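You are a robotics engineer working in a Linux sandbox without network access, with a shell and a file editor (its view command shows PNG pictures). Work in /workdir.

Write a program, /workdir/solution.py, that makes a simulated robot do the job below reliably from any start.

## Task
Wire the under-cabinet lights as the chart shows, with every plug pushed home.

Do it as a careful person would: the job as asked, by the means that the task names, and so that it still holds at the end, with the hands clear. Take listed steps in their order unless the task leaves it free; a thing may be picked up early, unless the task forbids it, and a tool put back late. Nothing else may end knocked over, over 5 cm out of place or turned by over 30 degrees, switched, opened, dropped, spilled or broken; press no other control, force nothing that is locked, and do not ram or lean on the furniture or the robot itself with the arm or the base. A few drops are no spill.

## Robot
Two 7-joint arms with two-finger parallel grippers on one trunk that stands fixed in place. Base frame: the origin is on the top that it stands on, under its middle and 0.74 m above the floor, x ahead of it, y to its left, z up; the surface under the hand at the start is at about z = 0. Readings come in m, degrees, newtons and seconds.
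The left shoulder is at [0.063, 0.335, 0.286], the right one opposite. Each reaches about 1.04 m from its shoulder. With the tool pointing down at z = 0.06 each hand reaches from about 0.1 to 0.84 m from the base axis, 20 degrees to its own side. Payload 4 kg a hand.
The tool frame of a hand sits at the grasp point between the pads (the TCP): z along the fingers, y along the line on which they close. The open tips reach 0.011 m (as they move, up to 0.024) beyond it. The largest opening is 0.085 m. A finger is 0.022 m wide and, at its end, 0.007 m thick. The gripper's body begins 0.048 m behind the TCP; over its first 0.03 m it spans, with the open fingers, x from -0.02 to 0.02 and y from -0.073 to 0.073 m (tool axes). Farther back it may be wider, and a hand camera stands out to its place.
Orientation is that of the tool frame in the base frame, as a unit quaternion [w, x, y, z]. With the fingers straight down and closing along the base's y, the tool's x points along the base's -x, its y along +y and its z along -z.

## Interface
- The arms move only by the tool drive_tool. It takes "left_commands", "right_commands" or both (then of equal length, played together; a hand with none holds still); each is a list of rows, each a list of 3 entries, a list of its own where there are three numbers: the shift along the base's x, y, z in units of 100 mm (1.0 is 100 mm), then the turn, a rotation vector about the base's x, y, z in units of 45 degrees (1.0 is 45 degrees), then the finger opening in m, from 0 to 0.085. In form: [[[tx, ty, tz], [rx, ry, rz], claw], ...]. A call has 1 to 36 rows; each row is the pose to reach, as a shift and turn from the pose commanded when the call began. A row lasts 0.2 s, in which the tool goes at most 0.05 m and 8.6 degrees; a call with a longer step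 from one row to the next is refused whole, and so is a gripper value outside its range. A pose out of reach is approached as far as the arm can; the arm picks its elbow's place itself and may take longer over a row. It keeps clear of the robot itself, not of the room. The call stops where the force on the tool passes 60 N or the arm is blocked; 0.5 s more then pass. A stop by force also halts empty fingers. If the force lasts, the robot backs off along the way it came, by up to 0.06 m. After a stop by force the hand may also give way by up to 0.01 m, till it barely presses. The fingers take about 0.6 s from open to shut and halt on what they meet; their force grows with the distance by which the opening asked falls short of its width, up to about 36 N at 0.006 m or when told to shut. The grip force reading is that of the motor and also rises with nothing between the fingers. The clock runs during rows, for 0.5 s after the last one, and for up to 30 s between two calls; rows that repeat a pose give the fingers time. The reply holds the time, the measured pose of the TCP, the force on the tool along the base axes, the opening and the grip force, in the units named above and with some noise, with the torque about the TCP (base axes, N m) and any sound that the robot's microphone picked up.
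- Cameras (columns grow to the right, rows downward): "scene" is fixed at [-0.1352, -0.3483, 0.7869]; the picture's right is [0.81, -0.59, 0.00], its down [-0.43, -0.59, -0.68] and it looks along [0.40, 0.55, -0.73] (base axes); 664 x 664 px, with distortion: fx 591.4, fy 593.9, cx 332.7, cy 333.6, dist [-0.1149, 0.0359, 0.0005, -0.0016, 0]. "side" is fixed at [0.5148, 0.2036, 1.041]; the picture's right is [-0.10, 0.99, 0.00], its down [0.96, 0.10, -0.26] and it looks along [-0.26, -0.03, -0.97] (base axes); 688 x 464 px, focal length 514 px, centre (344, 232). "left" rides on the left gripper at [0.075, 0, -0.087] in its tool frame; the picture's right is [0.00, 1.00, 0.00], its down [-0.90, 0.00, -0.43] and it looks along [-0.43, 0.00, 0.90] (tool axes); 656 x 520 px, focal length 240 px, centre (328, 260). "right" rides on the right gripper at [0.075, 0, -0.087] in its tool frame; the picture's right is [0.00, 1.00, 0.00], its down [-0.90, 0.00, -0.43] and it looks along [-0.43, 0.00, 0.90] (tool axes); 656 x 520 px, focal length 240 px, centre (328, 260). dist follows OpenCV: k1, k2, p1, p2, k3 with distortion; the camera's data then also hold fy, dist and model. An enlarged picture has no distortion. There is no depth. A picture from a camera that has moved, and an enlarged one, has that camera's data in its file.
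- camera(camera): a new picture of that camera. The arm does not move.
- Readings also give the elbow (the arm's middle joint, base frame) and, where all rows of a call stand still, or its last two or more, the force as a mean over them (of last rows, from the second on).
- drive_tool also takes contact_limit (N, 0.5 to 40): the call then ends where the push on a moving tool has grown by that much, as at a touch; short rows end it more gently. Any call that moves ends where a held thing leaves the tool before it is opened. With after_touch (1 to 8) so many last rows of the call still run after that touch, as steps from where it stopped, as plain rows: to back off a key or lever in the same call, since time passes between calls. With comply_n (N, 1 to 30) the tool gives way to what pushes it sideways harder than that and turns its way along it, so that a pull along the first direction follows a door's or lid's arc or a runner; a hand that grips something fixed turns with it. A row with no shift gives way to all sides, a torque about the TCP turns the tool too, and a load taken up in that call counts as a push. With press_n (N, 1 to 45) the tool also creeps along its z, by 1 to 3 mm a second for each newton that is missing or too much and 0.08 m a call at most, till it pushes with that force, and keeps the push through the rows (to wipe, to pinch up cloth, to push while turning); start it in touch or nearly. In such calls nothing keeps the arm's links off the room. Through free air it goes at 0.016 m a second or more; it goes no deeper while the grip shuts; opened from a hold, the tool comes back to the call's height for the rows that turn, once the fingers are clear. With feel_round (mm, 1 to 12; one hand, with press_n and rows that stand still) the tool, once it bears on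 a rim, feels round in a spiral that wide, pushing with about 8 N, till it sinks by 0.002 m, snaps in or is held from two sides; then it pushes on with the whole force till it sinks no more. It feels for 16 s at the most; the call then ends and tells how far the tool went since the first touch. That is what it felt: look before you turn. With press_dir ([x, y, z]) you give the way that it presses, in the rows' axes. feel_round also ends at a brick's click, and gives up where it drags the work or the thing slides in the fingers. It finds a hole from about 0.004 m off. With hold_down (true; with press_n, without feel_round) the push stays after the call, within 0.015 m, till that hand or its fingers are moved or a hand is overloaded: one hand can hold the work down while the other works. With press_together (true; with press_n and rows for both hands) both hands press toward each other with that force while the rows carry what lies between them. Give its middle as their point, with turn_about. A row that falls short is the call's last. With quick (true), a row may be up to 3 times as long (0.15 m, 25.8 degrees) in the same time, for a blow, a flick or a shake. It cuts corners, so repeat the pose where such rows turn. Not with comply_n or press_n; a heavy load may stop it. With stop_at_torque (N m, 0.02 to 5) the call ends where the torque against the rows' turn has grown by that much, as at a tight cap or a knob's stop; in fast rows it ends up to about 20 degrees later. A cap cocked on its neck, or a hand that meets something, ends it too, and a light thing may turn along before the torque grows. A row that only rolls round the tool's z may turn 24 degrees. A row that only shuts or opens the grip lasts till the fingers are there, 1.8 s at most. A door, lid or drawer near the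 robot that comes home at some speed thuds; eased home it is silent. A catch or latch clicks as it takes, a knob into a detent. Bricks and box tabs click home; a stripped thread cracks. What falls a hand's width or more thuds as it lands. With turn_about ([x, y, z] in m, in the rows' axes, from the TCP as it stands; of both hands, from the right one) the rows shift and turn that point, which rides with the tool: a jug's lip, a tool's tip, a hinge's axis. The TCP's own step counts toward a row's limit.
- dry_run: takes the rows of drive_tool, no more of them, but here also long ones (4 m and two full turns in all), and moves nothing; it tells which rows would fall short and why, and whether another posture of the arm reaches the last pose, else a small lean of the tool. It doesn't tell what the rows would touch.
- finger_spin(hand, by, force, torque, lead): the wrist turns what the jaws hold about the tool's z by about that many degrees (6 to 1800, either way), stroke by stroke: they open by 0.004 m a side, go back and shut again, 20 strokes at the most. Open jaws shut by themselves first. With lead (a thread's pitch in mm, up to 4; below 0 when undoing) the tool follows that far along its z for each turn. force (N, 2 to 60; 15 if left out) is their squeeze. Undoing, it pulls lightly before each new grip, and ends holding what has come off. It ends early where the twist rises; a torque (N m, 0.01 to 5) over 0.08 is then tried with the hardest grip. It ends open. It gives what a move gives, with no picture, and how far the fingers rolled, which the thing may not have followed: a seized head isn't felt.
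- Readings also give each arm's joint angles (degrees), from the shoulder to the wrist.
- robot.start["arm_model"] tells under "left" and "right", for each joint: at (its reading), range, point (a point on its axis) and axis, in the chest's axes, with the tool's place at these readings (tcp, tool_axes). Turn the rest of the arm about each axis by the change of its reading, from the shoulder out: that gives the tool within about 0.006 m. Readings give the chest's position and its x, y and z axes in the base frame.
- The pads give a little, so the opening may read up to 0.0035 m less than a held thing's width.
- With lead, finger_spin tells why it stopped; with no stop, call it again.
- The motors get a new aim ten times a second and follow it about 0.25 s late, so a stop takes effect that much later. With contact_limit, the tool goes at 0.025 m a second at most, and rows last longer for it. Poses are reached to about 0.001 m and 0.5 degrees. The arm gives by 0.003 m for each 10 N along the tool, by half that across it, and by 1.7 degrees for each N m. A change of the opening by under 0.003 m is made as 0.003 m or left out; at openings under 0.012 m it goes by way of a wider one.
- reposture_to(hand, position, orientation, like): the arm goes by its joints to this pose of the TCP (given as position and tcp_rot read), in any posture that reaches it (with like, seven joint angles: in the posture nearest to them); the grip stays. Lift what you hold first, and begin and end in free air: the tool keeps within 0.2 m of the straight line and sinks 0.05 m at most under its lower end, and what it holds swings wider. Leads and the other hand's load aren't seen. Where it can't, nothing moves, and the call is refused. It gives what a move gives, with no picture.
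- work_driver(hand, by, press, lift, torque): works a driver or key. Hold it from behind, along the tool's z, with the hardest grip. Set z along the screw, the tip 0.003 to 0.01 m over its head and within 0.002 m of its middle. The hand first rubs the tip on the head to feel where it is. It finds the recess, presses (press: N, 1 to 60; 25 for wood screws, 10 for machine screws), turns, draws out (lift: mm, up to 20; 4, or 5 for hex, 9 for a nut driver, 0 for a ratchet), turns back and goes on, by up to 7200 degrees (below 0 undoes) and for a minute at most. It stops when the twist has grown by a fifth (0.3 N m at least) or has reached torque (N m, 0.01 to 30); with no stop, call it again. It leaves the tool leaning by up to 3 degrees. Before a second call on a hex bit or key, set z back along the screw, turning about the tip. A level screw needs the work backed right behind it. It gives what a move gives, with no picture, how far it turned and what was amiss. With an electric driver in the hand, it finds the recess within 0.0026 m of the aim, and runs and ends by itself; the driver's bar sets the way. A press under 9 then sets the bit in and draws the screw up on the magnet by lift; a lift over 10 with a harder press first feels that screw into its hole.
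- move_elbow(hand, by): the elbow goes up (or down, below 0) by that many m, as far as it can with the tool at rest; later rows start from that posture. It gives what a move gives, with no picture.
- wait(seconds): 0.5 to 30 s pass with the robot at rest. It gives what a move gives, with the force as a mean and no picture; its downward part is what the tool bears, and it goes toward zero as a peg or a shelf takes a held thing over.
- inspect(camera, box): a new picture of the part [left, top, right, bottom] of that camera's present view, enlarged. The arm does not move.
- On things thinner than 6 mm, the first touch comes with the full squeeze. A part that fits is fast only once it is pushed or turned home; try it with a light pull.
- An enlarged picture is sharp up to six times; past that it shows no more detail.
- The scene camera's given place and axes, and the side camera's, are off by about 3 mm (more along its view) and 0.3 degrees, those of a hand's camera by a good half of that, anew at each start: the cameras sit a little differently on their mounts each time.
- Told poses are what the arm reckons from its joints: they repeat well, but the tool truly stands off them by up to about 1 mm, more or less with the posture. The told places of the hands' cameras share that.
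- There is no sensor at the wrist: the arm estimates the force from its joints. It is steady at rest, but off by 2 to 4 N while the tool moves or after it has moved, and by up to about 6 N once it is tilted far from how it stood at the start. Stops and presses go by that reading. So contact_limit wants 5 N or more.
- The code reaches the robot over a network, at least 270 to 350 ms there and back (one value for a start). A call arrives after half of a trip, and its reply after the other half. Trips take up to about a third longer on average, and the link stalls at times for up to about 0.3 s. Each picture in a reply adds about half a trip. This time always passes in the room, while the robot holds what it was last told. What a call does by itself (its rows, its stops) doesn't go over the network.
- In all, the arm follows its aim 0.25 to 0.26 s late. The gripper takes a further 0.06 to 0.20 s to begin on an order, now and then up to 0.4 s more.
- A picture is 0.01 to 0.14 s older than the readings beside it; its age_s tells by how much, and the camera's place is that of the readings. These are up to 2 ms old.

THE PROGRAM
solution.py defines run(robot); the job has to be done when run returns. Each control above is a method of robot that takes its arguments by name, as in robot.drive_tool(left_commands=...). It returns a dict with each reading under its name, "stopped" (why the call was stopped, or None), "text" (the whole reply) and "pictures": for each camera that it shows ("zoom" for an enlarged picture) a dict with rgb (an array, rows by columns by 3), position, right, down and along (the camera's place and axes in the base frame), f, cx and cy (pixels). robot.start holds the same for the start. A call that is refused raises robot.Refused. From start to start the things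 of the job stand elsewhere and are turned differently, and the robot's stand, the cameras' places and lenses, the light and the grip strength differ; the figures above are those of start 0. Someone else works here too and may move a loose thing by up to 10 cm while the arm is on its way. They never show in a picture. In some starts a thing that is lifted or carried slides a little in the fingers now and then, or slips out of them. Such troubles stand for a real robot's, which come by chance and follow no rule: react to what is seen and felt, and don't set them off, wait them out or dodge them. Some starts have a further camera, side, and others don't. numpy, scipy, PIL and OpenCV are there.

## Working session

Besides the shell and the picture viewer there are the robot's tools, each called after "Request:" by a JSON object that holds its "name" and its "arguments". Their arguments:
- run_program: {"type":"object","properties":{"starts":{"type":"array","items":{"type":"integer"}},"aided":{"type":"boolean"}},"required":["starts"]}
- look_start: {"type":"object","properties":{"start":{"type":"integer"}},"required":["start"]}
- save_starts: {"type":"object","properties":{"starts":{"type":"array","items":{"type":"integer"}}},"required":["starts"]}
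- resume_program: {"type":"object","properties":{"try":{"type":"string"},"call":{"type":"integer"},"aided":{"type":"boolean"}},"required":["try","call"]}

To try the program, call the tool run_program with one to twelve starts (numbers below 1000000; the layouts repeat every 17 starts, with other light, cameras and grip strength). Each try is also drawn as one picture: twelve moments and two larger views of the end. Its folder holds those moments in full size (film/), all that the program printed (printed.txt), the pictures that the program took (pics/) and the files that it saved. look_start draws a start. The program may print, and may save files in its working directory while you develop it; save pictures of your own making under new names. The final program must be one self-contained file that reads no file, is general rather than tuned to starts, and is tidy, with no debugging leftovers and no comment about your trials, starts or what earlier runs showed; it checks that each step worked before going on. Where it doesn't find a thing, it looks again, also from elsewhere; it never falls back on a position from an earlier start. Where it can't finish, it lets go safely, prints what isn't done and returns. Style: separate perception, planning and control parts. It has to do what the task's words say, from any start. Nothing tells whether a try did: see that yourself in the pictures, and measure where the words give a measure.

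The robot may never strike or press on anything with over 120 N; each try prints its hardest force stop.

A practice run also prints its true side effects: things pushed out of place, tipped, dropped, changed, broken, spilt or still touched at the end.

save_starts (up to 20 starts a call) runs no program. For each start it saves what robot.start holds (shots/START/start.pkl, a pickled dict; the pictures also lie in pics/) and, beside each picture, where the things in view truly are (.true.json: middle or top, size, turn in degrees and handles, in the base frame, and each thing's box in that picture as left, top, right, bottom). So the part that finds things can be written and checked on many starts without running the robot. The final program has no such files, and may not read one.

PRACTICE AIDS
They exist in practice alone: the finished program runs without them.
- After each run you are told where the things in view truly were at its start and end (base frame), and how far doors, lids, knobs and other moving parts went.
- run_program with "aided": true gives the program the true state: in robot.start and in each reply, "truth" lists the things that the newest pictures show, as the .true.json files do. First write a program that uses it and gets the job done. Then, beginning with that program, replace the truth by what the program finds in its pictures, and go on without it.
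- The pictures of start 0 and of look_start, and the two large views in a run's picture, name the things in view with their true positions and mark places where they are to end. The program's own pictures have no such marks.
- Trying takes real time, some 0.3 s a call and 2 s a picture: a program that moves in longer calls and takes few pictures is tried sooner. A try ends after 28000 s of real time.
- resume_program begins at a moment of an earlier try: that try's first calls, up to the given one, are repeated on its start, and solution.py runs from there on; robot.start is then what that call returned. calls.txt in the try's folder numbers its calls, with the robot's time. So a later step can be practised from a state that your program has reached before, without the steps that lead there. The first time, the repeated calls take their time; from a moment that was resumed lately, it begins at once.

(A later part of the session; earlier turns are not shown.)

```bash
cd /workdir; cat src/60_plan.py
```

```text
# =============================================================================
# Planning: what an arm can do
# =============================================================================

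TRANSIT_HEIGHT = 0.10
CARRY_RISE = 0.03
HOVER = 0.06
CHANGE_OF_HANDS = 1.0


class ArmModel:
    """An arm as shoulder, elbow and wrist, for judging how well it can follow a path."""

    def __init__(self, model, chest):
        points = np.array(model["point"])
        self.foot = chest.point(points[0])[:2]
        self.shoulder = chest.point(points[1])
        self.upper = np.linalg.norm(points[3] - points[1])
        self.fore = np.linalg.norm(points[5] - points[3])
        self.hand = np.linalg.norm(np.array(model["tcp"]) - points[5])
        self.twist_sign = np.sign(np.dot(model["axis"][6], model["tool_axes"][2]))
        self.board = None
        self.other_hand = None

    def wrist(self, pose):
        return pose.origin - self.hand * pose.axes[:, 2]

    def strain(self, poses, twist_now=None):
        """Zero for an easy path, growing toward the joints' ends, infinite beyond them.

        With twist_now the arm stands at the first pose; without, its wrist may be wound either way.
        """
        axes = np.array([pose.axes for pose in poses])
        along, across = axes[:, :, 2], axes[:, :, 1]
        wrists = np.array([pose.origin for pose in poses]) - self.hand * along
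        ahead = slice(0 if twist_now is None else min(2, len(poses) - 1), None)
        reach = np.linalg.norm(wrists - self.shoulder, axis=1)
        slack = self.upper + self.fore - reach[ahead].max()
        if slack < 0.006 or reach[ahead].min() < 0.255:
            return np.inf
        line = unit(wrists - self.shoulder)
        run = ((self.upper ** 2 + reach ** 2 - self.fore ** 2) / (2 * reach))[:, None]
        rise = unit(UP - line * line[:, 2:]) * np.sqrt(np.maximum(self.upper ** 2 - run ** 2, 0))
        forearm = unit(line * (reach[:, None] - run) - rise)
        hinge = np.cross(along, forearm)
        bend = np.degrees(np.arccos(np.clip(np.sum(forearm * along, axis=1), -1, 1)))[ahead]
        bent_back = np.sum(hinge * unit(np.cross(line, UP)), axis=1) < -0.05
        twist = np.degrees(np.unwrap(np.arctan2(np.sum(np.cross(hinge, across) * along, axis=1),
                                                np.sum(hinge * across, axis=1))))
        anchor = (twist.max() + twist.min()) / 2 if twist_now is None else twist[0] - twist_now
        twist -= 360 * np.round(anchor / 360)
        # Near the end of its twist the arm swings its elbow aside, which must not go past the board.
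        swing = np.radians(np.sign(twist) * np.clip(np.abs(twist) - 140, 0, 80))[:, None]
        elbows = self.shoulder + line * run + rise * np.cos(swing) + np.cross(rise, line) * np.sin(swing)
        most_twist = np.abs(twist[ahead]).max()
        if bend.max() > 113 or bend.min() < 6 or bent_back[ahead].any() or most_twist > 220:
            return np.inf
        if self.board.local(elbows[ahead])[:, 0].max() > max(0.2, self.board.local(self.shoulder)[0] + 0.035):
            return np.inf
        apart = np.linalg.norm(wrists[ahead, :2] - self.other_hand[:2], axis=1).min()
        excess = [(0.035 - slack) / 0.02, (0.30 - reach[ahead].min()) / 0.03, (25 - bend.min()) / 10,
                  (bend.max() - 103) / 8, (most_twist - 140) / 40, (0.32 - apart) / 0.04]
        return float(np.sum(np.maximum(excess, 0) ** 2))

    def sweep(self, start, end, spin=0.0, step=0.04):
        """Poses from start to end that keep the wrist over a straight line."""
        path = interpolate(start, end, step, spin)
        first, last = self.wrist(start), self.wrist(end)
        for share, pose in zip(np.arange(1, len(path) + 1) / len(path), path):
            pose.origin[:2] += (first + share * (last - first) - self.wrist(pose))[:2]
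        return path

    def route(self, start, end, spin=0.0):
        """Up to a free height, across, and down to the end."""
        above_start = start.at_height(max(start.origin[2], TRANSIT_HEIGHT))
        above_end = end.at_height(max(end.origin[2], TRANSIT_HEIGHT))
        path = interpolate(start, above_start, 0.04) if start.origin[2] < TRANSIT_HEIGHT - 0.005 else []
        path += self.sweep(above_start, above_end, spin)
        return path + (interpolate(above_end, end, 0.03) if end.origin[2] < TRANSIT_HEIGHT else [])


def plan_route(arm, start, twist, goal, then=()):
    """(cost, poses) of the easiest way through free air to the goal: direct, or by a stop in easy reach."""
    def rated(route):
        return arm.strain([start, *route, *then], twist) + 0.02 * len(route), route

    options = [rated(arm.route(start, goal, spin)) for spin in (0, 360, -360)]
    if min(cost for cost, _ in options) > arm.strain([goal, *then]) + 3:
        between = (start.origin + goal.origin) / 2 - arm.shoulder
        azimuth = np.degrees(np.arctan2(between[1], between[0]))
        for radius, heading in itertools.product((0.35, 0.5), (tool_angles(start)[0], tool_angles(goal)[0])):
            stop = tool_frame((arm.shoulder + radius * turn(azimuth)[:, 0]) * [1, 1, 0] + 0.2 * UP, heading)
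            if arm.board.local(stop.origin)[0] < 0.03:
                options += [rated(arm.route(start, stop, first) + arm.route(stop, goal, second))
                            for first, second in ((0, 0), (360, 0), (-360, 0), (0, 360), (0, -360))]
    return min(options, key=lambda option: option[0])


def park_place(arm):
    """A place high up and out to the arm's own side, or as far round as the board allows."""
    limit = max(0.1, arm.board.local(arm.shoulder)[0] - 0.03)
    places = [(arm.shoulder + 0.27 * turn(azimuth)[:, 0]) * [1, 1, 0] + 0.34 * UP
              for azimuth in np.sign(arm.shoulder[1]) * np.arange(55.0, -60.0, -5.0)]
    return next((place for place in places if arm.board.local(place)[0] <= limit), places[0])


def park_pose(arm, start, twist):
    poses = [tool_frame(park_place(arm), tool_angles(start)[0] + swing) for swing in range(-150, 181, 30)]
    return min(poses, key=lambda pose: plan_route(arm, start, twist, pose)[0] + 3 * arm.strain([pose]))


def rest_pose(arm, start):
    """An easy pose near the start, from which a way to most places is open."""
    toward = unit((start.origin - arm.shoulder) * [1, 1, 0])
    place = arm.board.local(arm.shoulder + 0.45 * toward)
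    return tool_frame(arm.board.point([min(place[0], -0.05), place[1], 0.2]), tool_angles(start)[0])


def plan_look(arms, working, board, place, pitch, leeway):
    """The hand and pose for a picture from that place (board axes), or from about `leeway` to its side."""
    options = []
    for (side, arm), share, roll in itertools.product(arms.items(), np.linspace(-3, 3, 19), (0, 22, -22)):
        if roll * share <= 0:
            pose = board @ tool_frame(place + np.array([0.0, share * leeway, 0.0]), 0.0, roll, pitch)
            cost = 2 * arm.strain([pose]) + share ** 2 + (roll / 22) ** 2
            options.append((cost + CHANGE_OF_HANDS * (side != working), side, pose))
    return min(options, key=lambda option: option[0])[1:]


def socket_groups(names):
    """These sockets, in groups that one picture can show."""
    groups = []
    for name in sorted(names, key=SOCKETS.get):
        if not groups or SOCKETS[name] - SOCKETS[groups[-1][0]] > 0.13:
            groups.append([])
        groups[-1].append(name)
    return groups


def calibration_poses(arm, board):
    """Sockets, the easiest first, with poses from which a hand's camera sees them from different sides."""
    def poses_for(name):
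        return [frame(board.point(socket_place(name)), board.heading + swing) @ tool_frame([-back, 0.0, height])
                for swing, back, height in ((-30, 0.035, 0.05), (0, 0.02, 0.13), (0, 0.055, 0.04), (30, 0.035, 0.05))]

    names = sorted(SOCKETS, key=lambda name: arm.strain(poses_for(name)) - len(neighbours(name)))
    return [(name, poses_for(name)) for name in names]


def neighbours(socket):
    return [name for name, y in SOCKETS.items() if 0 < abs(y - SOCKETS[socket]) < 0.045]


def clears_board(tool, board, taken):
    """Whether the nearly shut gripper keeps off the board and the plugs in the taken sockets."""
    outline = [(0.011, 0.018, 0.024), (0.011, 0.018, 0.005), (0.012, 0.03, -0.015), (0.02, 0.05, -0.035),
               (0.022, 0.066, -0.05), (0.045, 0.045, -0.08)]
    points = [(x * i, y * j, z) for x, y, z in outline for i in (-1, 0, 1) for j in (-1, -0.5, 0, 0.5, 1)]
    depth, side, height = board.local(tool.point([*points, (0.095, 0.025, -0.075), (0.095, -0.025, -0.075)])).T
    along = (side > BOARD_RIGHT - 0.01) & (side < BOARD_LEFT + 0.01)
    hits = along & ((depth > BOARD_FRONT - 0.003) & (height < BOARD_TOP + 0.004) | (depth > -0.003) & (height < 0.062))
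    for socket in taken:
        hits |= (np.abs(side - SOCKETS[socket]) < 0.011) & (depth > -PLUG_TAIL - 0.008) & (height < SOCKET_HEIGHT + 0.012)
    return not hits.any()


# =============================================================================
# Planning: taking a plug to its socket
# =============================================================================

def backed(tool, distance):
    return tool.shifted(-distance * tool.axes[:, 2])


def pinch_pose(point, heading, pitch, roll, clearance, opening):
    """The tool pose with the pads about a point, as deep as the table allows."""
    lean, tip = np.radians([pitch, roll])
    corner = FINGER_HALF_WIDTH * abs(np.sin(lean)) + (opening / 2 + FINGER_THICKNESS) * abs(np.sin(tip))
    depth = min((point[2] - clearance - corner) / (np.cos(lean) * np.cos(tip)), 0.0045)
    return backed(tool_frame(point, heading, roll, pitch), FINGER_REACH - depth)


def plug_grasp(plug, pitch, roll, clearance):
    """The tool pose that takes a plug by its body, with the fingers clear of its front."""
    lean = np.radians(pitch)
    back = 0.0040 + FINGER_HALF_WIDTH / np.cos(lean) + 0.012 * max(-np.tan(lean), 0.0)
    heading, _, own_pitch = turn_angles(plug.axes)
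    return pinch_pose(plug.point([-back, 0, 0]), heading, pitch + own_pitch, roll, clearance, PLUG_OPENING)


def hold_of(grasp, plug):
    """The plug's pose in the tool's axes once the pads have centred and squared it."""
    hold = grasp.inverse() @ plug
    along = unit(hold.axes[:, 0] * [1, 0, 1])
    across = np.array([0.0, 1.0, 0.0])
    return Frame(hold.origin * [1, 0, 1], np.column_stack([along, across, np.cross(along, across)]))


def seat_pose(board, socket, roll=0.0):
    return board @ frame(socket_place(socket), 0.0, roll)


def before_seat(seat, hold, distance):
    """The tool pose that holds the plug's body this far before the socket."""
    return seat @ frame([-distance, 0, 0]) @ hold.inverse()


def fingers_lead(hold):
    """How far the fingers stand out past the front of the plug's body, at the height of the housings."""
    corners = box_corners((-FINGER_HALF_WIDTH, FINGER_HALF_WIDTH), (0.0,), (FINGER_REACH - 0.022, FINGER_REACH))
    return hold.local(corners)[:, 0].max()


def carry_path(arm, start, end, step=0.03):
    height = max(start.origin[2], end.origin[2]) + CARRY_RISE
    lifted, arrived = start.at_height(height), end.at_height(height)
    return interpolate(start, lifted, step) + arm.sweep(lifted, arrived, step=step) + interpolate(arrived, end, step)


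def stand_off(pitch, seat_roll):
    """How far before its socket a held plug shows against the table rather than the board."""
    return 0.06 + 0.0011 * max(pitch, 0) + 0.0004 * abs(seat_roll)


@dataclass
class Situation:
    """What a step is planned from: `taken` are the filled sockets, `pinched` the spots already tried."""
    arms: dict
    working: str
    table: TableMap
    taken: list
    pinched: list


@dataclass
class Transfer:
    """How one hand takes a plug (pitch, roll) and offers it to a socket (seat_roll)."""
    side: str
    plug: Plug
    socket: str
    pitch: float
    roll: float
    seat_roll: float
    cost: float = 0.0

    def grasp(self, clearance=LOW_TIPS):
        return plug_grasp(self.plug.pose, self.pitch, self.roll, clearance)

    def seat(self, board):
        return seat_pose(board, self.socket, self.seat_roll)

    def offer(self, board, hold):
        return before_seat(self.seat(board), hold, stand_off(self.pitch, self.seat_roll))

    def path(self, arm, board):
        grasp = self.grasp()
        hold = hold_of(grasp, self.plug.pose)
        return [backed(grasp, HOVER), grasp, *carry_path(arm, grasp, self.offer(board, hold), 0.08),
                before_seat(self.seat(board), hold, -0.004)]


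def transfers(now, plug, socket):
    """All ways to take that plug to the socket."""
    board = now.table.board
    seat_rolls = (0, 10, -10, 20, -20) + (() if neighbours(socket) else (28, -28, 34, -34, 39, -39))
    for (side, arm), pitch in itertools.product(now.arms.items(), (0, 8, -8, 15, -15, 22, 30)):
        grasps = {roll: plug_grasp(plug.pose, pitch, roll, LOW_TIPS) for roll in (0, 8, -8)}
        roll = min(grasps, key=lambda roll: arm.strain([grasps[roll]]) + (roll / 5) ** 2)
        if np.isinf(arm.strain([grasps[roll]])) or not clears_board(grasps[roll], board, now.taken):
            continue
        hold = hold_of(grasps[roll], plug.pose)

        def seating_cost(seat_roll):
            seat, gaps = seat_pose(board, socket, seat_roll), (stand_off(pitch, seat_roll), -0.004)
            return arm.strain([before_seat(seat, hold, gap) for gap in gaps]) + (seat_roll / 25) ** 2

        transfer = Transfer(side, plug, socket, pitch, roll, min(seat_rolls, key=seating_cost))
        transfer.cost = (arm.strain(transfer.path(arm, board)) + (pitch / 14) ** 2 + (roll / 5) ** 2
                         + (transfer.seat_roll / 25) ** 2 + CHANGE_OF_HANDS * (side != now.working))
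        if np.isfinite(transfer.cost):
            yield transfer


def plan_transfer(now, options):
    """The easiest transfer of any of these plugs that the fingers can get at, or None."""
    ways = []
    for plug, socket, cost in options:
        room = finger_room(now.table, plug)
        if room is not None and plug.mishaps < 2:
            ways += [replace(way, cost=way.cost + cost + (room > LOW_TIPS) + 3 * plug.mishaps)
                     for way in transfers(now, plug, socket)]
    return min(ways, key=lambda way: way.cost, default=None)


# =============================================================================
# Planning: pulling a plug by its cord to where the fingers can get at it
# =============================================================================

@dataclass
class Tug:
    """One hand pinches a cord at a point (with that heading and pitch) and drags it by shift."""
    side: str
    colour: str
    point: np.ndarray
    heading: float
    pitch: float
    opening: float
    cost: float
    shift: np.ndarray = None

    def pinch(self, clearance=0.001):
        return pinch_pose(self.point, self.heading, self.pitch, 0.0, clearance, self.opening)

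    def path(self):
        lifted = self.pinch().shifted(0.016 * UP)
        return [backed(self.pinch(), HOVER), self.pinch(), lifted, lifted.shifted(self.shift)]


def pinches(now, plug):
    """(index, tug) for the best pinch at each point of the plug's cord that lies bare."""
    table, cord, mate = now.table, plug.cord, plug.mate
    clutter = table.clutter(cord=cord)
    last = len(cord) - (28 if mate is not None and mate.socket else 6)
    for index in range(5, last, 3):
        point, (dx, dy, _) = cord[index], cord[index - 2] - cord[index + 2]
        along = np.degrees(np.arctan2(dy, dx))
        if table.at(table.layers[plug.colour], cord[index - 2:index + 3]).mean() < 0.4:
            continue
        if any(np.linalg.norm(point - spot) < 0.018 for spot in now.pinched):
            continue
        options = []
        for skew, opening in ((0, 0.016), (20, 0.022), (-20, 0.022), (38, 0.028), (-38, 0.028)):
            reach = opening / 2 + FINGER_THICKNESS + 0.002
            crowd = table.at(clutter, frame(point, along + skew).point(patch((-0.014, 0.014), (-reach, reach), 0.0))).sum()
            for (side, arm), flip, pitch in itertools.product(now.arms.items(), (0, 180), (0, 20, -20, -35, -48)):
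                cost = (crowd / 10 + (skew / 22) ** 2 + (pitch / 28) ** 2 + index / 15
                        + CHANGE_OF_HANDS * (side != now.working))
                options.append(Tug(side, plug.colour, point, along + skew + flip, pitch, opening, cost))
        best = None
        for tug in sorted(options, key=lambda tug: tug.cost):
            if best is not None and tug.cost > best.cost:
                break
            pinch = tug.pinch()
            tug.cost += now.arms[tug.side].strain([backed(pinch, HOVER), pinch])
            if np.isfinite(tug.cost) and (best is None or tug.cost < best.cost) and clears_board(pinch, table.board, now.taken):
                best = tug
        if best is not None:
            yield index, best


def trail(chain, shifts):
    """Where the points of a chain end when its first one is dragged by each of the shifts."""
    links = np.linalg.norm(np.diff(chain, axis=0), axis=1)
    points = np.repeat(chain[None], len(shifts), axis=0)
    for share in np.linspace(0, 1, 31)[1:]:
        points[:, 0] = chain[0] + share * shifts
        for k, link in enumerate(links):
            points[:, k + 1] = points[:, k] + link * unit(points[:, k + 1] - points[:, k])
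    return points


def plan_tug(now, plug, socket):
    """The pull on its cord that leaves the plug lying free and in easy reach, or None."""
    arms, table, board = now.arms, now.table, now.table.board
    room = ndimage.distance_transform_edt(table.clutter(plug, plug.cord) == 0) * table.CELL
    shoulders = np.array([arm.shoulder[:2] for arm in arms.values()])
    shifts = np.array([length * turn(heading)[:, 0] for heading in range(0, 360, 15)
                       for length in (0.05, 0.07, 0.09, 0.12, 0.15, 0.19, 0.24, 0.3)])
    tugs = []
    for index, tug in sorted(pinches(now, plug), key=lambda entry: entry[1].cost)[:10]:
        chain = np.array([*plug.cord[index:0:-3], plug.tail, plug.middle]) * [1, 1, 0]
        ends = trail(chain, shifts)
        middles, forward, drops = ends[:, -1], unit(ends[:, -1] - ends[:, -2]), ends[:, 0]
        spines = middles[:, None] + forward[:, None] * np.array([-0.015, 0.0, 0.015])[:, None] + table.HEIGHT * UP
        depths = board.local(np.concatenate([spines, drops[:, None]], axis=1))[..., 0]
        costs = (tug.cost + (np.maximum(0.032 - table.at(room, spines, 0.02).min(axis=1), 0) / 0.006) ** 2
                 + 5 * (1 - table.at(table.seen.astype(np.float32), spines).mean(axis=1))
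                 + (np.maximum(depths.max(axis=1) + 0.075, 0) / 0.01) ** 2
                 + (np.maximum(-0.27 - depths.min(axis=1), 0) / 0.015) ** 2
                 + (np.maximum(np.linalg.norm(middles[:, None, :2] - shoulders, axis=2).min(axis=1) - 0.64, 0) / 0.03) ** 2
                 + (np.linalg.norm(middles - board.point([-0.1, SOCKETS[socket], 0.0]), axis=1) / 0.3) ** 2
                 + 0.7 * (1 - forward @ board.axes[:, 0]) + np.linalg.norm(shifts, axis=1) / 0.15
                 + (np.maximum(0.035 - np.linalg.norm(middles - chain[-1], axis=1), 0) / 0.005) ** 2)
        if plug.mate is not None and plug.mate.socket:
            spare = np.linalg.norm(np.diff(plug.cord[index:], axis=0), axis=1).sum() - 0.035
            costs[np.linalg.norm(drops - plug.mate.tail, axis=1) > spare] = np.inf
        for choice in np.argsort(costs)[:12]:
            option = replace(tug, shift=shifts[choice], cost=costs[choice])
            option.cost += arms[tug.side].strain(option.path())
            if np.isfinite(option.cost) and clears_board(option.pinch().shifted(option.shift), board, now.taken):
                tugs.append(option)
    return min(tugs, key=lambda tug: tug.cost, default=None)


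# =============================================================================
# Planning: the next step
# =============================================================================

def hidden_mate(plug):
    """A stand-in for the plug that must be at the far end of this one's cord. It can only be pulled at."""
    dx, dy, _ = plug.cord[-1] - plug.cord[-3]
    pose = frame(plug.cord[-1], np.degrees(np.arctan2(dy, dx))) @ frame([PLUG_TAIL, 0.0, 0.0])
    return Plug(plug.colour, pose, mate=plug, cord=plug.cord[::-1], mishaps=2)


def next_plugs(link, links, loose, seated, board, bold):
    """(plug, socket, cost) for each plug that may go into a socket of this link next.

    With `bold`, a lead will do of which only one plug shows.
    """
    def place_of(*plugs):
        return np.mean([board.local(plug.middle)[1] for plug in plugs])

    empty = [end for end in link.ends if end not in seated]
    if len(empty) == 1:
        first = next(seated[end] for end in link.ends if end in seated)
        if first.mate in loose:
            return [(first.mate, empty[0], 0.0)]
        return [(hidden_mate(first), empty[0], 0.0)] if bold else []
    own = [plug for plug in loose if plug.colour == link.colour]
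    leads = [(plug, plug.mate) for plug in own if plug.mate in loose and place_of(plug) > place_of(plug.mate)]
    if not leads:
        return [(plug, end, abs(place_of(plug) - SOCKETS[end]) / 0.1)
                for plug in own for end in empty if bold and plug.mate is None]
    rank = sum(other.colour == link.colour and other.place > link.place and not set(other.ends) & set(seated)
               for other in links)
    lead = sorted(leads, key=lambda lead: -place_of(*lead))[min(rank, len(leads) - 1)]
    options = []
    for plug, socket in zip(lead, sorted(link.ends, key=lambda end: -SOCKETS[end])):
        span = np.linalg.norm(board.point(socket_place(socket)) - plug.mate.middle)
        options.append((plug, socket, (max(span - 0.2, 0) / 0.1) ** 2 + (max(0.14 - span, 0) / 0.05) ** 2))
    return options


def plan_step(now, options, certainty):
    """A transfer where one is open, else a tug, else None.

    A plug goes in as a lead's second only if it is that certain to belong to the first.
    """
    sure = [(plug, socket, cost) for plug, socket, cost in options
            if plug.mate is None or not plug.mate.socket or plug.certainty >= certainty]
    transfer = plan_transfer(now, sure)
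    if transfer is not None:
        return transfer
    tugs = [plan_tug(now, plug, socket) for plug, socket, _ in options]
    return min(filter(None, tugs), key=lambda tug: tug.cost, default=None)
```

```bash
cd /workdir; cat src/70_hand.py src/80_job.py
```

```text
# =============================================================================
# Control: one hand
# =============================================================================

LIGHT_PUSH, FIRM_PUSHES, CORD_PULL = 14, (24, 34, 45, 45), 12  # newtons


class Setback(Exception):
    """A step did not work out, and has to be planned anew from a fresh look."""


class Hand:
    """One arm with its gripper and camera."""
    ROWS_A_CALL = 21

    def __init__(self, robot, side, arm):
        self.robot, self.side, self.arm = robot, side, arm
        self.calibration = None
        self.readings = robot.start
        self.opening = FULLY_OPEN
        self.first_pose = self.pose
        self.wide_view = View.of(robot.start["pictures"][side])
        self.mount = self.pose.inverse() @ self.wide_view.camera

    @property
    def pose(self):
        w, x, y, z = self.readings[f"{self.side}_tcp_rot"]
        return Frame(np.array(self.readings[f"{self.side}_position"]), Rotation.from_quat([x, y, z, w]).as_matrix())

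    @property
    def force(self):
        return np.array(self.readings[f"{self.side}_force"])

    @property
    def width(self):
        return self.readings[f"{self.side}_gripper_width"]

    @property
    def twist(self):
        return self.arm.twist_sign * self.readings[f"{self.side}_joint angles"][6]

    @property
    def holds_plug(self):
        return self.opening == 0 and abs(self.width - 2 * BODY_HALF + 0.0005) < 0.0022

    @property
    def holds_cord(self):
        return self.opening == 0 and 0.0007 < self.width < 0.0045

    @property
    def board(self):
        return self.calibration.board

    @property
    def heard_snap(self):
        return any(line.startswith("heard") and "snap" in line for line in self.readings["text"].splitlines())

    def _drive(self, base, poses, **options):
        rows = [[((pose.origin - base.origin) / 0.1).tolist(),
                 (Rotation.from_matrix(pose.axes @ base.axes.T).as_rotvec(degrees=True) / 45).tolist(),
                 self.opening] for pose in poses]
        self.readings = self.robot.drive_tool(**{f"{self.side}_commands": rows}, **options)
        return not self.readings["stopped"] and "out of reach" not in self.readings["text"]

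    def follow(self, path, **options):
        """Drives through these poses, and tells whether it came to the last."""
        base = self.pose
        poses = [pose for start, end in zip([base, *path], path) for pose in interpolate(start, end, 0.045, 0.0, 8.3)]
        for first in range(0, len(poses), self.ROWS_A_CALL):
            part = poses[first:first + self.ROWS_A_CALL]
            if not self._drive(base, part, **options):
                return False
            base = part[-1]
        return True

    def move(self, goal, step=0.02, **options):
        """Goes straight to the goal and comes to rest there."""
        return self.follow(approach(self.pose, goal, step), **options)

    def stay(self, rows, **options):
        return self._drive(self.pose, [self.pose] * rows, **options)

    def ease_off(self, way):
        """Takes back a push along that way."""
        for _ in range(3):
            if -np.dot(self.force, way) > 6:
                self.stay(6, press_n=3, press_dir=way.tolist())

    def set_opening(self, opening):
        self.opening = opening
        self.stay(3)

    def travel(self, goal, then=(), opening=None):
        """Goes through free air to the goal, with the wrist wound so that the poses in `then` can follow."""
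        self.opening = self.opening if opening is None else opening
        for _ in range(2):
            cost, route = plan_route(self.arm, self.pose, self.twist, goal, then)
            if np.isfinite(cost) and self.follow([*route, goal]):
                return
            self.follow(self.arm.route(self.pose, rest_pose(self.arm, self.pose)))
        raise Setback(f"the {self.side} hand found no way to {goal.origin.round(2)}")

    def park(self):
        self.travel(park_pose(self.arm, self.pose, self.twist), opening=FULLY_OPEN)

    def grip_at(self, pose):
        """Comes down round a plug with the fingers a little open, shuts them, and tells whether it has it."""
        self.opening = PLUG_OPENING
        if self.move(backed(pose, 0.02), 0.01) and self.move(pose, contact_limit=9):
            self.set_opening(0.0)
        return self.holds_plug

    def carry(self, path, **options):
        """Takes the held plug through these poses."""
        if not self.follow(path, **options) or not self.holds_plug:
            raise Setback("the plug did not arrive")

    def let_go(self):
        if self.opening < PLUG_OPENING:
            self.set_opening(PLUG_OPENING)
        if self.pose.origin[2] < TRANSIT_HEIGHT - 0.005:
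            self.move(backed(self.pose, 0.045), 0.015)

    def picture(self, box=None):
        """A view as the robot tells it, enlarged to the box if there is one."""
        if box is None:
            return View.of(self.robot.camera(camera=self.side)["pictures"][self.side])
        return View.of(self.robot.inspect(camera=self.side, box=[int(round(edge)) for edge in box])["pictures"]["zoom"])

    def picture_of(self, points, margin):
        """A view as the robot tells it, enlarged to these points and a margin round them."""
        wide = replace(self.wide_view, camera=self.pose @ self.mount)
        pixels = wide.project(np.array(points))
        border = margin * wide.focal / wide.camera.local(np.array(points))[:, 2].min()
        low, high = pixels.min(axis=0) - border, pixels.max(axis=0) + border
        half = wide.size / 2 * np.clip(np.max((high - low) / wide.size), 1 / 5, 1)
        centre = np.clip((low + high) / 2, half, wide.size - half)
        return self.picture([*(centre - half), *(centre + half)])

    def look_at(self, points, margin):
        return self.calibration.corrected(self.picture_of(points, margin))

    def look_down(self):
        """Views that together show all that lies on the near side of the fingers."""
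        (width, height), centre = self.wide_view.size, self.wide_view.centre
        rows = centre[1] + FINGERS_IN_VIEW * self.wide_view.focal[1]
        columns = rows * width / height
        return [self.calibration.corrected(self.picture([left, 0, left + columns, rows]))
                for left in (0, width - columns)]

    def sight_sockets(self, told_view, names, search):
        """Adds the sockets in the view to the calibration, and gives their pixels."""
        view = self.calibration.corrected(told_view)
        pixels = {name: find_socket(view, self.board, name, search) for name in names}
        pixels = {name: pixel for name, pixel in pixels.items() if pixel is not None}
        for name, pixel in pixels.items():
            self.calibration.add(told_view, name, pixel)
        self.calibration.solve()
        return pixels

    def calibrate(self, board):
        """Sights sockets from several sides, and tells whether they are where the board should have them."""
        self.calibration = Calibration(board)
        for name, poses in calibration_poses(self.arm, board)[:2]:
            names = [name, *neighbours(name)]
            self.travel(poses[0], poses[1:], FULLY_OPEN)
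            for pose in poses:
                self.move(pose, 0.04)
                places = self.board.point([socket_place(name) for name in names])
                self.sight_sockets(self.picture_of(places, 0.016), names, 0.012)
            if self.calibration.solve() >= 4:
                return True
        return False


# =============================================================================
# Control: plugging in and pulling
# =============================================================================

def look_closely(hand, point, reach):
    return TableMap([hand.look_at([point], reach)], hand.board, (), hand.board.local(point), (0.06, 0.06))


def take(hand, transfer, seated):
    """Grips the transfer's plug after a close look at it, and gives its pose in the tool's axes."""
    plug, path = transfer.plug, transfer.path(hand.arm, hand.board)
    hand.travel(path[0], path[1:], FULLY_OPEN)
    table = look_closely(hand, plug.middle, 0.045)
    found = next((other for other in find_loose_plugs(table, plug.colour, seated) if other.lies_like(plug)), None)
    if found is None:
        raise Setback("the plug is no longer there")
    plug.pose = found.pose
    clearance = finger_room(table, plug)
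    if clearance is None:
        plug.mishaps += 1
        raise Setback("the plug is covered")
    if not hand.grip_at(transfer.grasp(clearance)):
        raise Setback("the fingers did not get the plug")
    return hold_of(hand.pose, plug.pose)


def aim(hand, transfer, hold):
    """Looks at the held plug and its socket together, and gives the seat and the hold as they are."""
    expected = hand.pose @ hold
    told = hand.picture_of([transfer.seat(hand.board).origin, expected.point([-PLUG_TAIL, 0, 0])], 0.012)
    pixel = hand.sight_sockets(told, [transfer.socket], 0.005).get(transfer.socket)
    view, seat = hand.calibration.corrected(told), transfer.seat(hand.board)
    if pixel is not None:
        seat = Frame(nearest_on_ray(view, pixel, seat.origin), seat.axes)
    hold = hand.pose.inverse() @ (fit_held_plug(view, transfer.plug.colour, hand.pose, expected) or expected)
    if fingers_lead(hold) > -0.0005:
        raise Setback("the plug has slid too deep into the fingers")
    return seat, hold


def enter(hand, seat, hold):
    """Pushes lightly, feeling round if need be, and tells whether the pin is in the socket."""
    def gap():
        return -seat.local((hand.pose @ hold).origin)[0]

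    way = seat.axes[:, 0]
    hand.follow([hand.pose.shifted(way * (gap() + 0.001))], contact_limit=7)
    if not hand.heard_snap and hand.holds_plug:
        hand.stay(10, press_n=LIGHT_PUSH, press_dir=way.tolist())
    if gap() > PIN_LENGTH - 0.002 and not hand.heard_snap and hand.holds_plug:
        hand.stay(3, press_n=LIGHT_PUSH, press_dir=way.tolist(), feel_round=4)
    return hand.heard_snap or gap() < PIN_LENGTH - 0.002


def push_home(hand, seat):
    """Pushes harder and harder till the plug snaps, lets go of it, and tells whether it did."""
    for force in FIRM_PUSHES:
        if not hand.heard_snap and hand.holds_plug:
            hand.stay(10, press_n=force, press_dir=seat.axes[:, 0].tolist())
    snapped = hand.heard_snap
    hand.ease_off(seat.axes[:, 0])
    hand.let_go()
    return snapped


def plug_in(hand, transfer, hold):
    """Carries the held plug to its socket and pushes it in. Tells whether it snapped home there."""
    grasp, mate = hand.pose, transfer.plug.mate
    guard = {"contact_limit": CORD_PULL} if mate is not None and mate.socket else {}
    try:
        offer = transfer.offer(hand.board, hold)
        hand.carry([*carry_path(hand.arm, grasp, offer), offer], **guard)
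        for _ in range(3):
            seat, hold = aim(hand, transfer, hold)
            for gap in (PIN_LENGTH + 0.004, PIN_LENGTH + 0.003):
                hand.carry(approach(hand.pose, before_seat(seat, hold, gap)))
            if enter(hand, seat, hold):
                return push_home(hand, seat)
            hand.ease_off(seat.axes[:, 0])
            hand.carry(approach(hand.pose, transfer.offer(hand.board, hold)))
        raise Setback("the pin did not find the socket")
    except Setback:
        if hand.holds_plug:
            hand.follow(carry_path(hand.arm, hand.pose, grasp.shifted(0.003 * UP)), contact_limit=CORD_PULL)
        raise


def push_again(hand, transfer):
    """Takes a plug that sticks halfway in its socket anew, and tells whether it snaps home now."""
    seat, hold = transfer.seat(hand.board), hold_of(transfer.grasp(), transfer.plug.pose)
    grip = before_seat(seat, hold, PIN_LENGTH / 2)
    hand.travel(backed(grip, HOVER), [grip], PLUG_OPENING)
    if not hand.grip_at(grip):
        raise Setback("the plug is not in its socket")
    return push_home(hand, seat)


def pull(hand, tug):
    """Pinches a cord after a close look at it, drags it, and lays it down."""
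    path = tug.path()
    hand.travel(path[0], path[1:], FULLY_OPEN)
    point = find_cord(look_closely(hand, tug.point, 0.04), tug.colour, tug.point, tug.heading)
    if point is None:
        raise Setback("the cord is no longer there")
    tug = replace(tug, point=point)
    hand.opening = tug.opening
    if hand.move(backed(tug.pinch(), 0.015), 0.012) and hand.move(tug.pinch(0.005), 0.01):
        hand.follow([hand.pose.shifted(-0.009 * UP)], contact_limit=6)
        hand.move(hand.pose.shifted(0.001 * UP))
        hand.set_opening(0.0)
    if not hand.holds_cord:
        raise Setback("the fingers did not get the cord")
    lifted = hand.pose.shifted(0.016 * UP)
    there = lifted.shifted(tug.shift)
    hand.follow([lifted, there, there.shifted(-0.011 * UP)], contact_limit=CORD_PULL)
    hand.let_go()


# =============================================================================
# Control: the job
# =============================================================================

class Job:
    ROUNDS, STEPS_A_PLUG = 3, 10
    LOOKS_ROUND = ((0.0, 0.0, 0.0), (-0.1, 0.0, 0.12), (-0.05, -0.15, 0.12), (-0.05, 0.1, 0.12))
    LOOKS_ASIDE = (0.0, -0.16, 0.16, -0.36, 0.36)

    def __init__(self, robot):
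        self.robot = robot
        chest = Frame(np.array(robot.start["chest position"]), np.array(robot.start["chest axes"]).T)
        self.arms = {side: ArmModel(robot.start["arm_model"][side], chest) for side in ("left", "right")}
        self.hands = {side: Hand(robot, side, arm) for side, arm in self.arms.items()}
        self.pillars = [(chest.origin[:2], 0.11)] + [(arm.foot, 0.07) for arm in self.arms.values()]
        self.board, self.working = None, None
        self.links, self.loose, self.seated, self.unconfirmed = [], [], {}, set()

    def do(self):
        if self.locate_board() and self.study_chart():
            for _ in range(self.ROUNDS):
                for link in self.links:
                    while not self.is_wired(link) and self.seat_a_plug(link):
                        continue
                self.attempt(self.inspect_sockets, list(self.seated))
                if all(map(self.is_wired, self.links)):
                    return

    def is_wired(self, link):
        return all(end in self.seated for end in link.ends)

    def attempt(self, action, *arguments):
        """The result of an action, or None, with the hands free again, where it met a setback."""
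        try:
            return action(*arguments)
        except (Setback, self.robot.Refused):
            for hand in self.hands.values():
                hand.let_go()
            return None

    def use(self, side):
        """Gives that hand, with the other one parked out of its way."""
        if side != self.working:
            for hand in self.hands.values():
                if hand.side != side:
                    hand.park()
            self.working = side
        return self.hands[side]

    def look_from(self, place, pitch, leeway):
        """Brings a hand's camera to about that place (board axes), and gives the hand."""
        side, pose = plan_look(self.arms, self.working, self.board, place, pitch, leeway)
        hand = self.use(side)
        hand.travel(pose, opening=FULLY_OPEN)
        return hand

    def locate_board(self):
        """Finds the board and calibrates both hands on it, with new pictures from elsewhere if need be."""
        views = [View.of(picture) for picture in self.robot.start["pictures"].values()]
        for shift in self.LOOKS_ROUND:
            if any(shift):
                for hand in self.hands.values():
                    hand.follow(hand.arm.route(hand.pose, hand.first_pose.shifted(shift)))
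                views = [hand.picture() for hand in self.hands.values()]
                views.append(View.of(self.robot.camera(camera="scene")["pictures"]["scene"]))
            board = find_board(views)
            if board is not None and self.attempt(self.settle_on, board):
                return True
        return False

    def settle_on(self, board):
        self.board, self.working = board, None
        for arm in self.arms.values():
            arm.board = board
        for arm, other in itertools.permutations(self.arms.values()):
            arm.other_hand = park_place(other)
        return all(self.use(side).calibrate(board) for side in self.hands)

    def study_chart(self):
        for y, height in ((0.0, 0.28), (0.08, 0.24), (-0.08, 0.24), (0.2, 0.32), (-0.2, 0.32)):
            self.links = self.attempt(self.look_at_chart, y, height) or []
            if self.links:
                return True
        return False

    def look_at_chart(self, y, height):
        hand = self.look_from([0.03, y, height], 44, 0.05)
        corners = chart_face(hand.board).point(box_corners((-y - 0.27, -y + 0.27), (-0.16, 0.0), (0.0,)))
        return read_chart(hand.look_at(corners, 0.0), hand.board)

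    def seat_a_plug(self, link):
        """Gets one more of the link's plugs into its socket, and tells whether it did."""
        filled, idle, pinched = len(self.seated), 0, []
        for count in range(self.STEPS_A_PLUG):
            table = self.attempt(self.survey, link.place + self.LOOKS_ASIDE[idle % len(self.LOOKS_ASIDE)])
            step = None
            if table is not None:
                options = next_plugs(link, self.links, self.loose, self.seated, table.board, bold=idle >= 2)
                now = Situation(self.arms, self.working, table, list(self.seated), pinched)
                step = plan_step(now, options, certainty=18 - 3 * count)
            idle = idle + 1 if step is None else 0
            if isinstance(step, Tug):
                pinched.append(step.point)
                self.attempt(lambda: pull(self.use(step.side), step))
            elif isinstance(step, Transfer):
                step.plug.mishaps += 1
                self.attempt(self.connect, step)
            if len(self.seated) > filled:
                return True
        return False

    def survey(self, y):
        """Looks down on the table at that place along the board, and finds the leads there."""
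        hand = self.look_from([-0.135, y, 0.30], 0, 0.12)
        table = TableMap(hand.look_down(), hand.board, self.pillars)
        seated, before, self.loose = list(self.seated.values()), self.loose, []
        for colour in COLOURS:
            expected = sum(link.colour == colour and end not in self.seated for link in self.links for end in link.ends)
            if expected:
                self.loose += find_leads(table, colour, before, seated, expected)
        return table

    def connect(self, transfer):
        hand, plug, socket = self.use(transfer.side), transfer.plug, transfer.socket
        hold = take(hand, transfer, self.seated.values())
        home = self.attempt(plug_in, hand, transfer, hold)
        for _ in range(2):
            if not home:
                if self.inspect_sockets([socket]):
                    raise Setback("the socket is still empty")
                home = push_again(self.use(transfer.side), transfer)
        if not home:
            self.unconfirmed.add(socket)
        plug.socket, plug.pose = socket, seat_pose(hand.board, socket)
        self.seated[socket] = plug
        self.loose.remove(plug)

    def inspect_sockets(self, names):
        """Gives those of these sockets that are seen to be empty, and counts them as empty from now on."""
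        empty = []
        for group in socket_groups(names):
            places = [socket_place(name) for name in group]
            hand = self.look_from([-0.03, np.mean(places, axis=0)[1], 0.11], 30, 0.04)
            view = hand.look_at(hand.board.point(places), 0.012)
            empty += [name for name in group if find_socket(view, hand.board, name, 0.004) is not None]
        for name in empty:
            self.unconfirmed.discard(name)
            if name in self.seated:
                self.seated.pop(name).socket = None
        return empty

    def finish(self):
        """Takes the hands clear, and prints what isn't done."""
        for hand in self.hands.values():
            hand.let_go()
        if self.working is not None:
            self.attempt(self.hands[self.working].park)
        if not self.links:
            print("Not done: nothing is wired, since the board was not found or the chart could not be read.")
        for link in self.links:
            if not self.is_wired(link):
                print(f"Not done: the {link}.")
        for socket in sorted(self.unconfirmed):
            print(f"Not certain: the plug in {socket} was not heard to snap home.")


def run(robot):
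    job = Job(robot)
    try:
        job.do()
    finally:
        job.finish()
```

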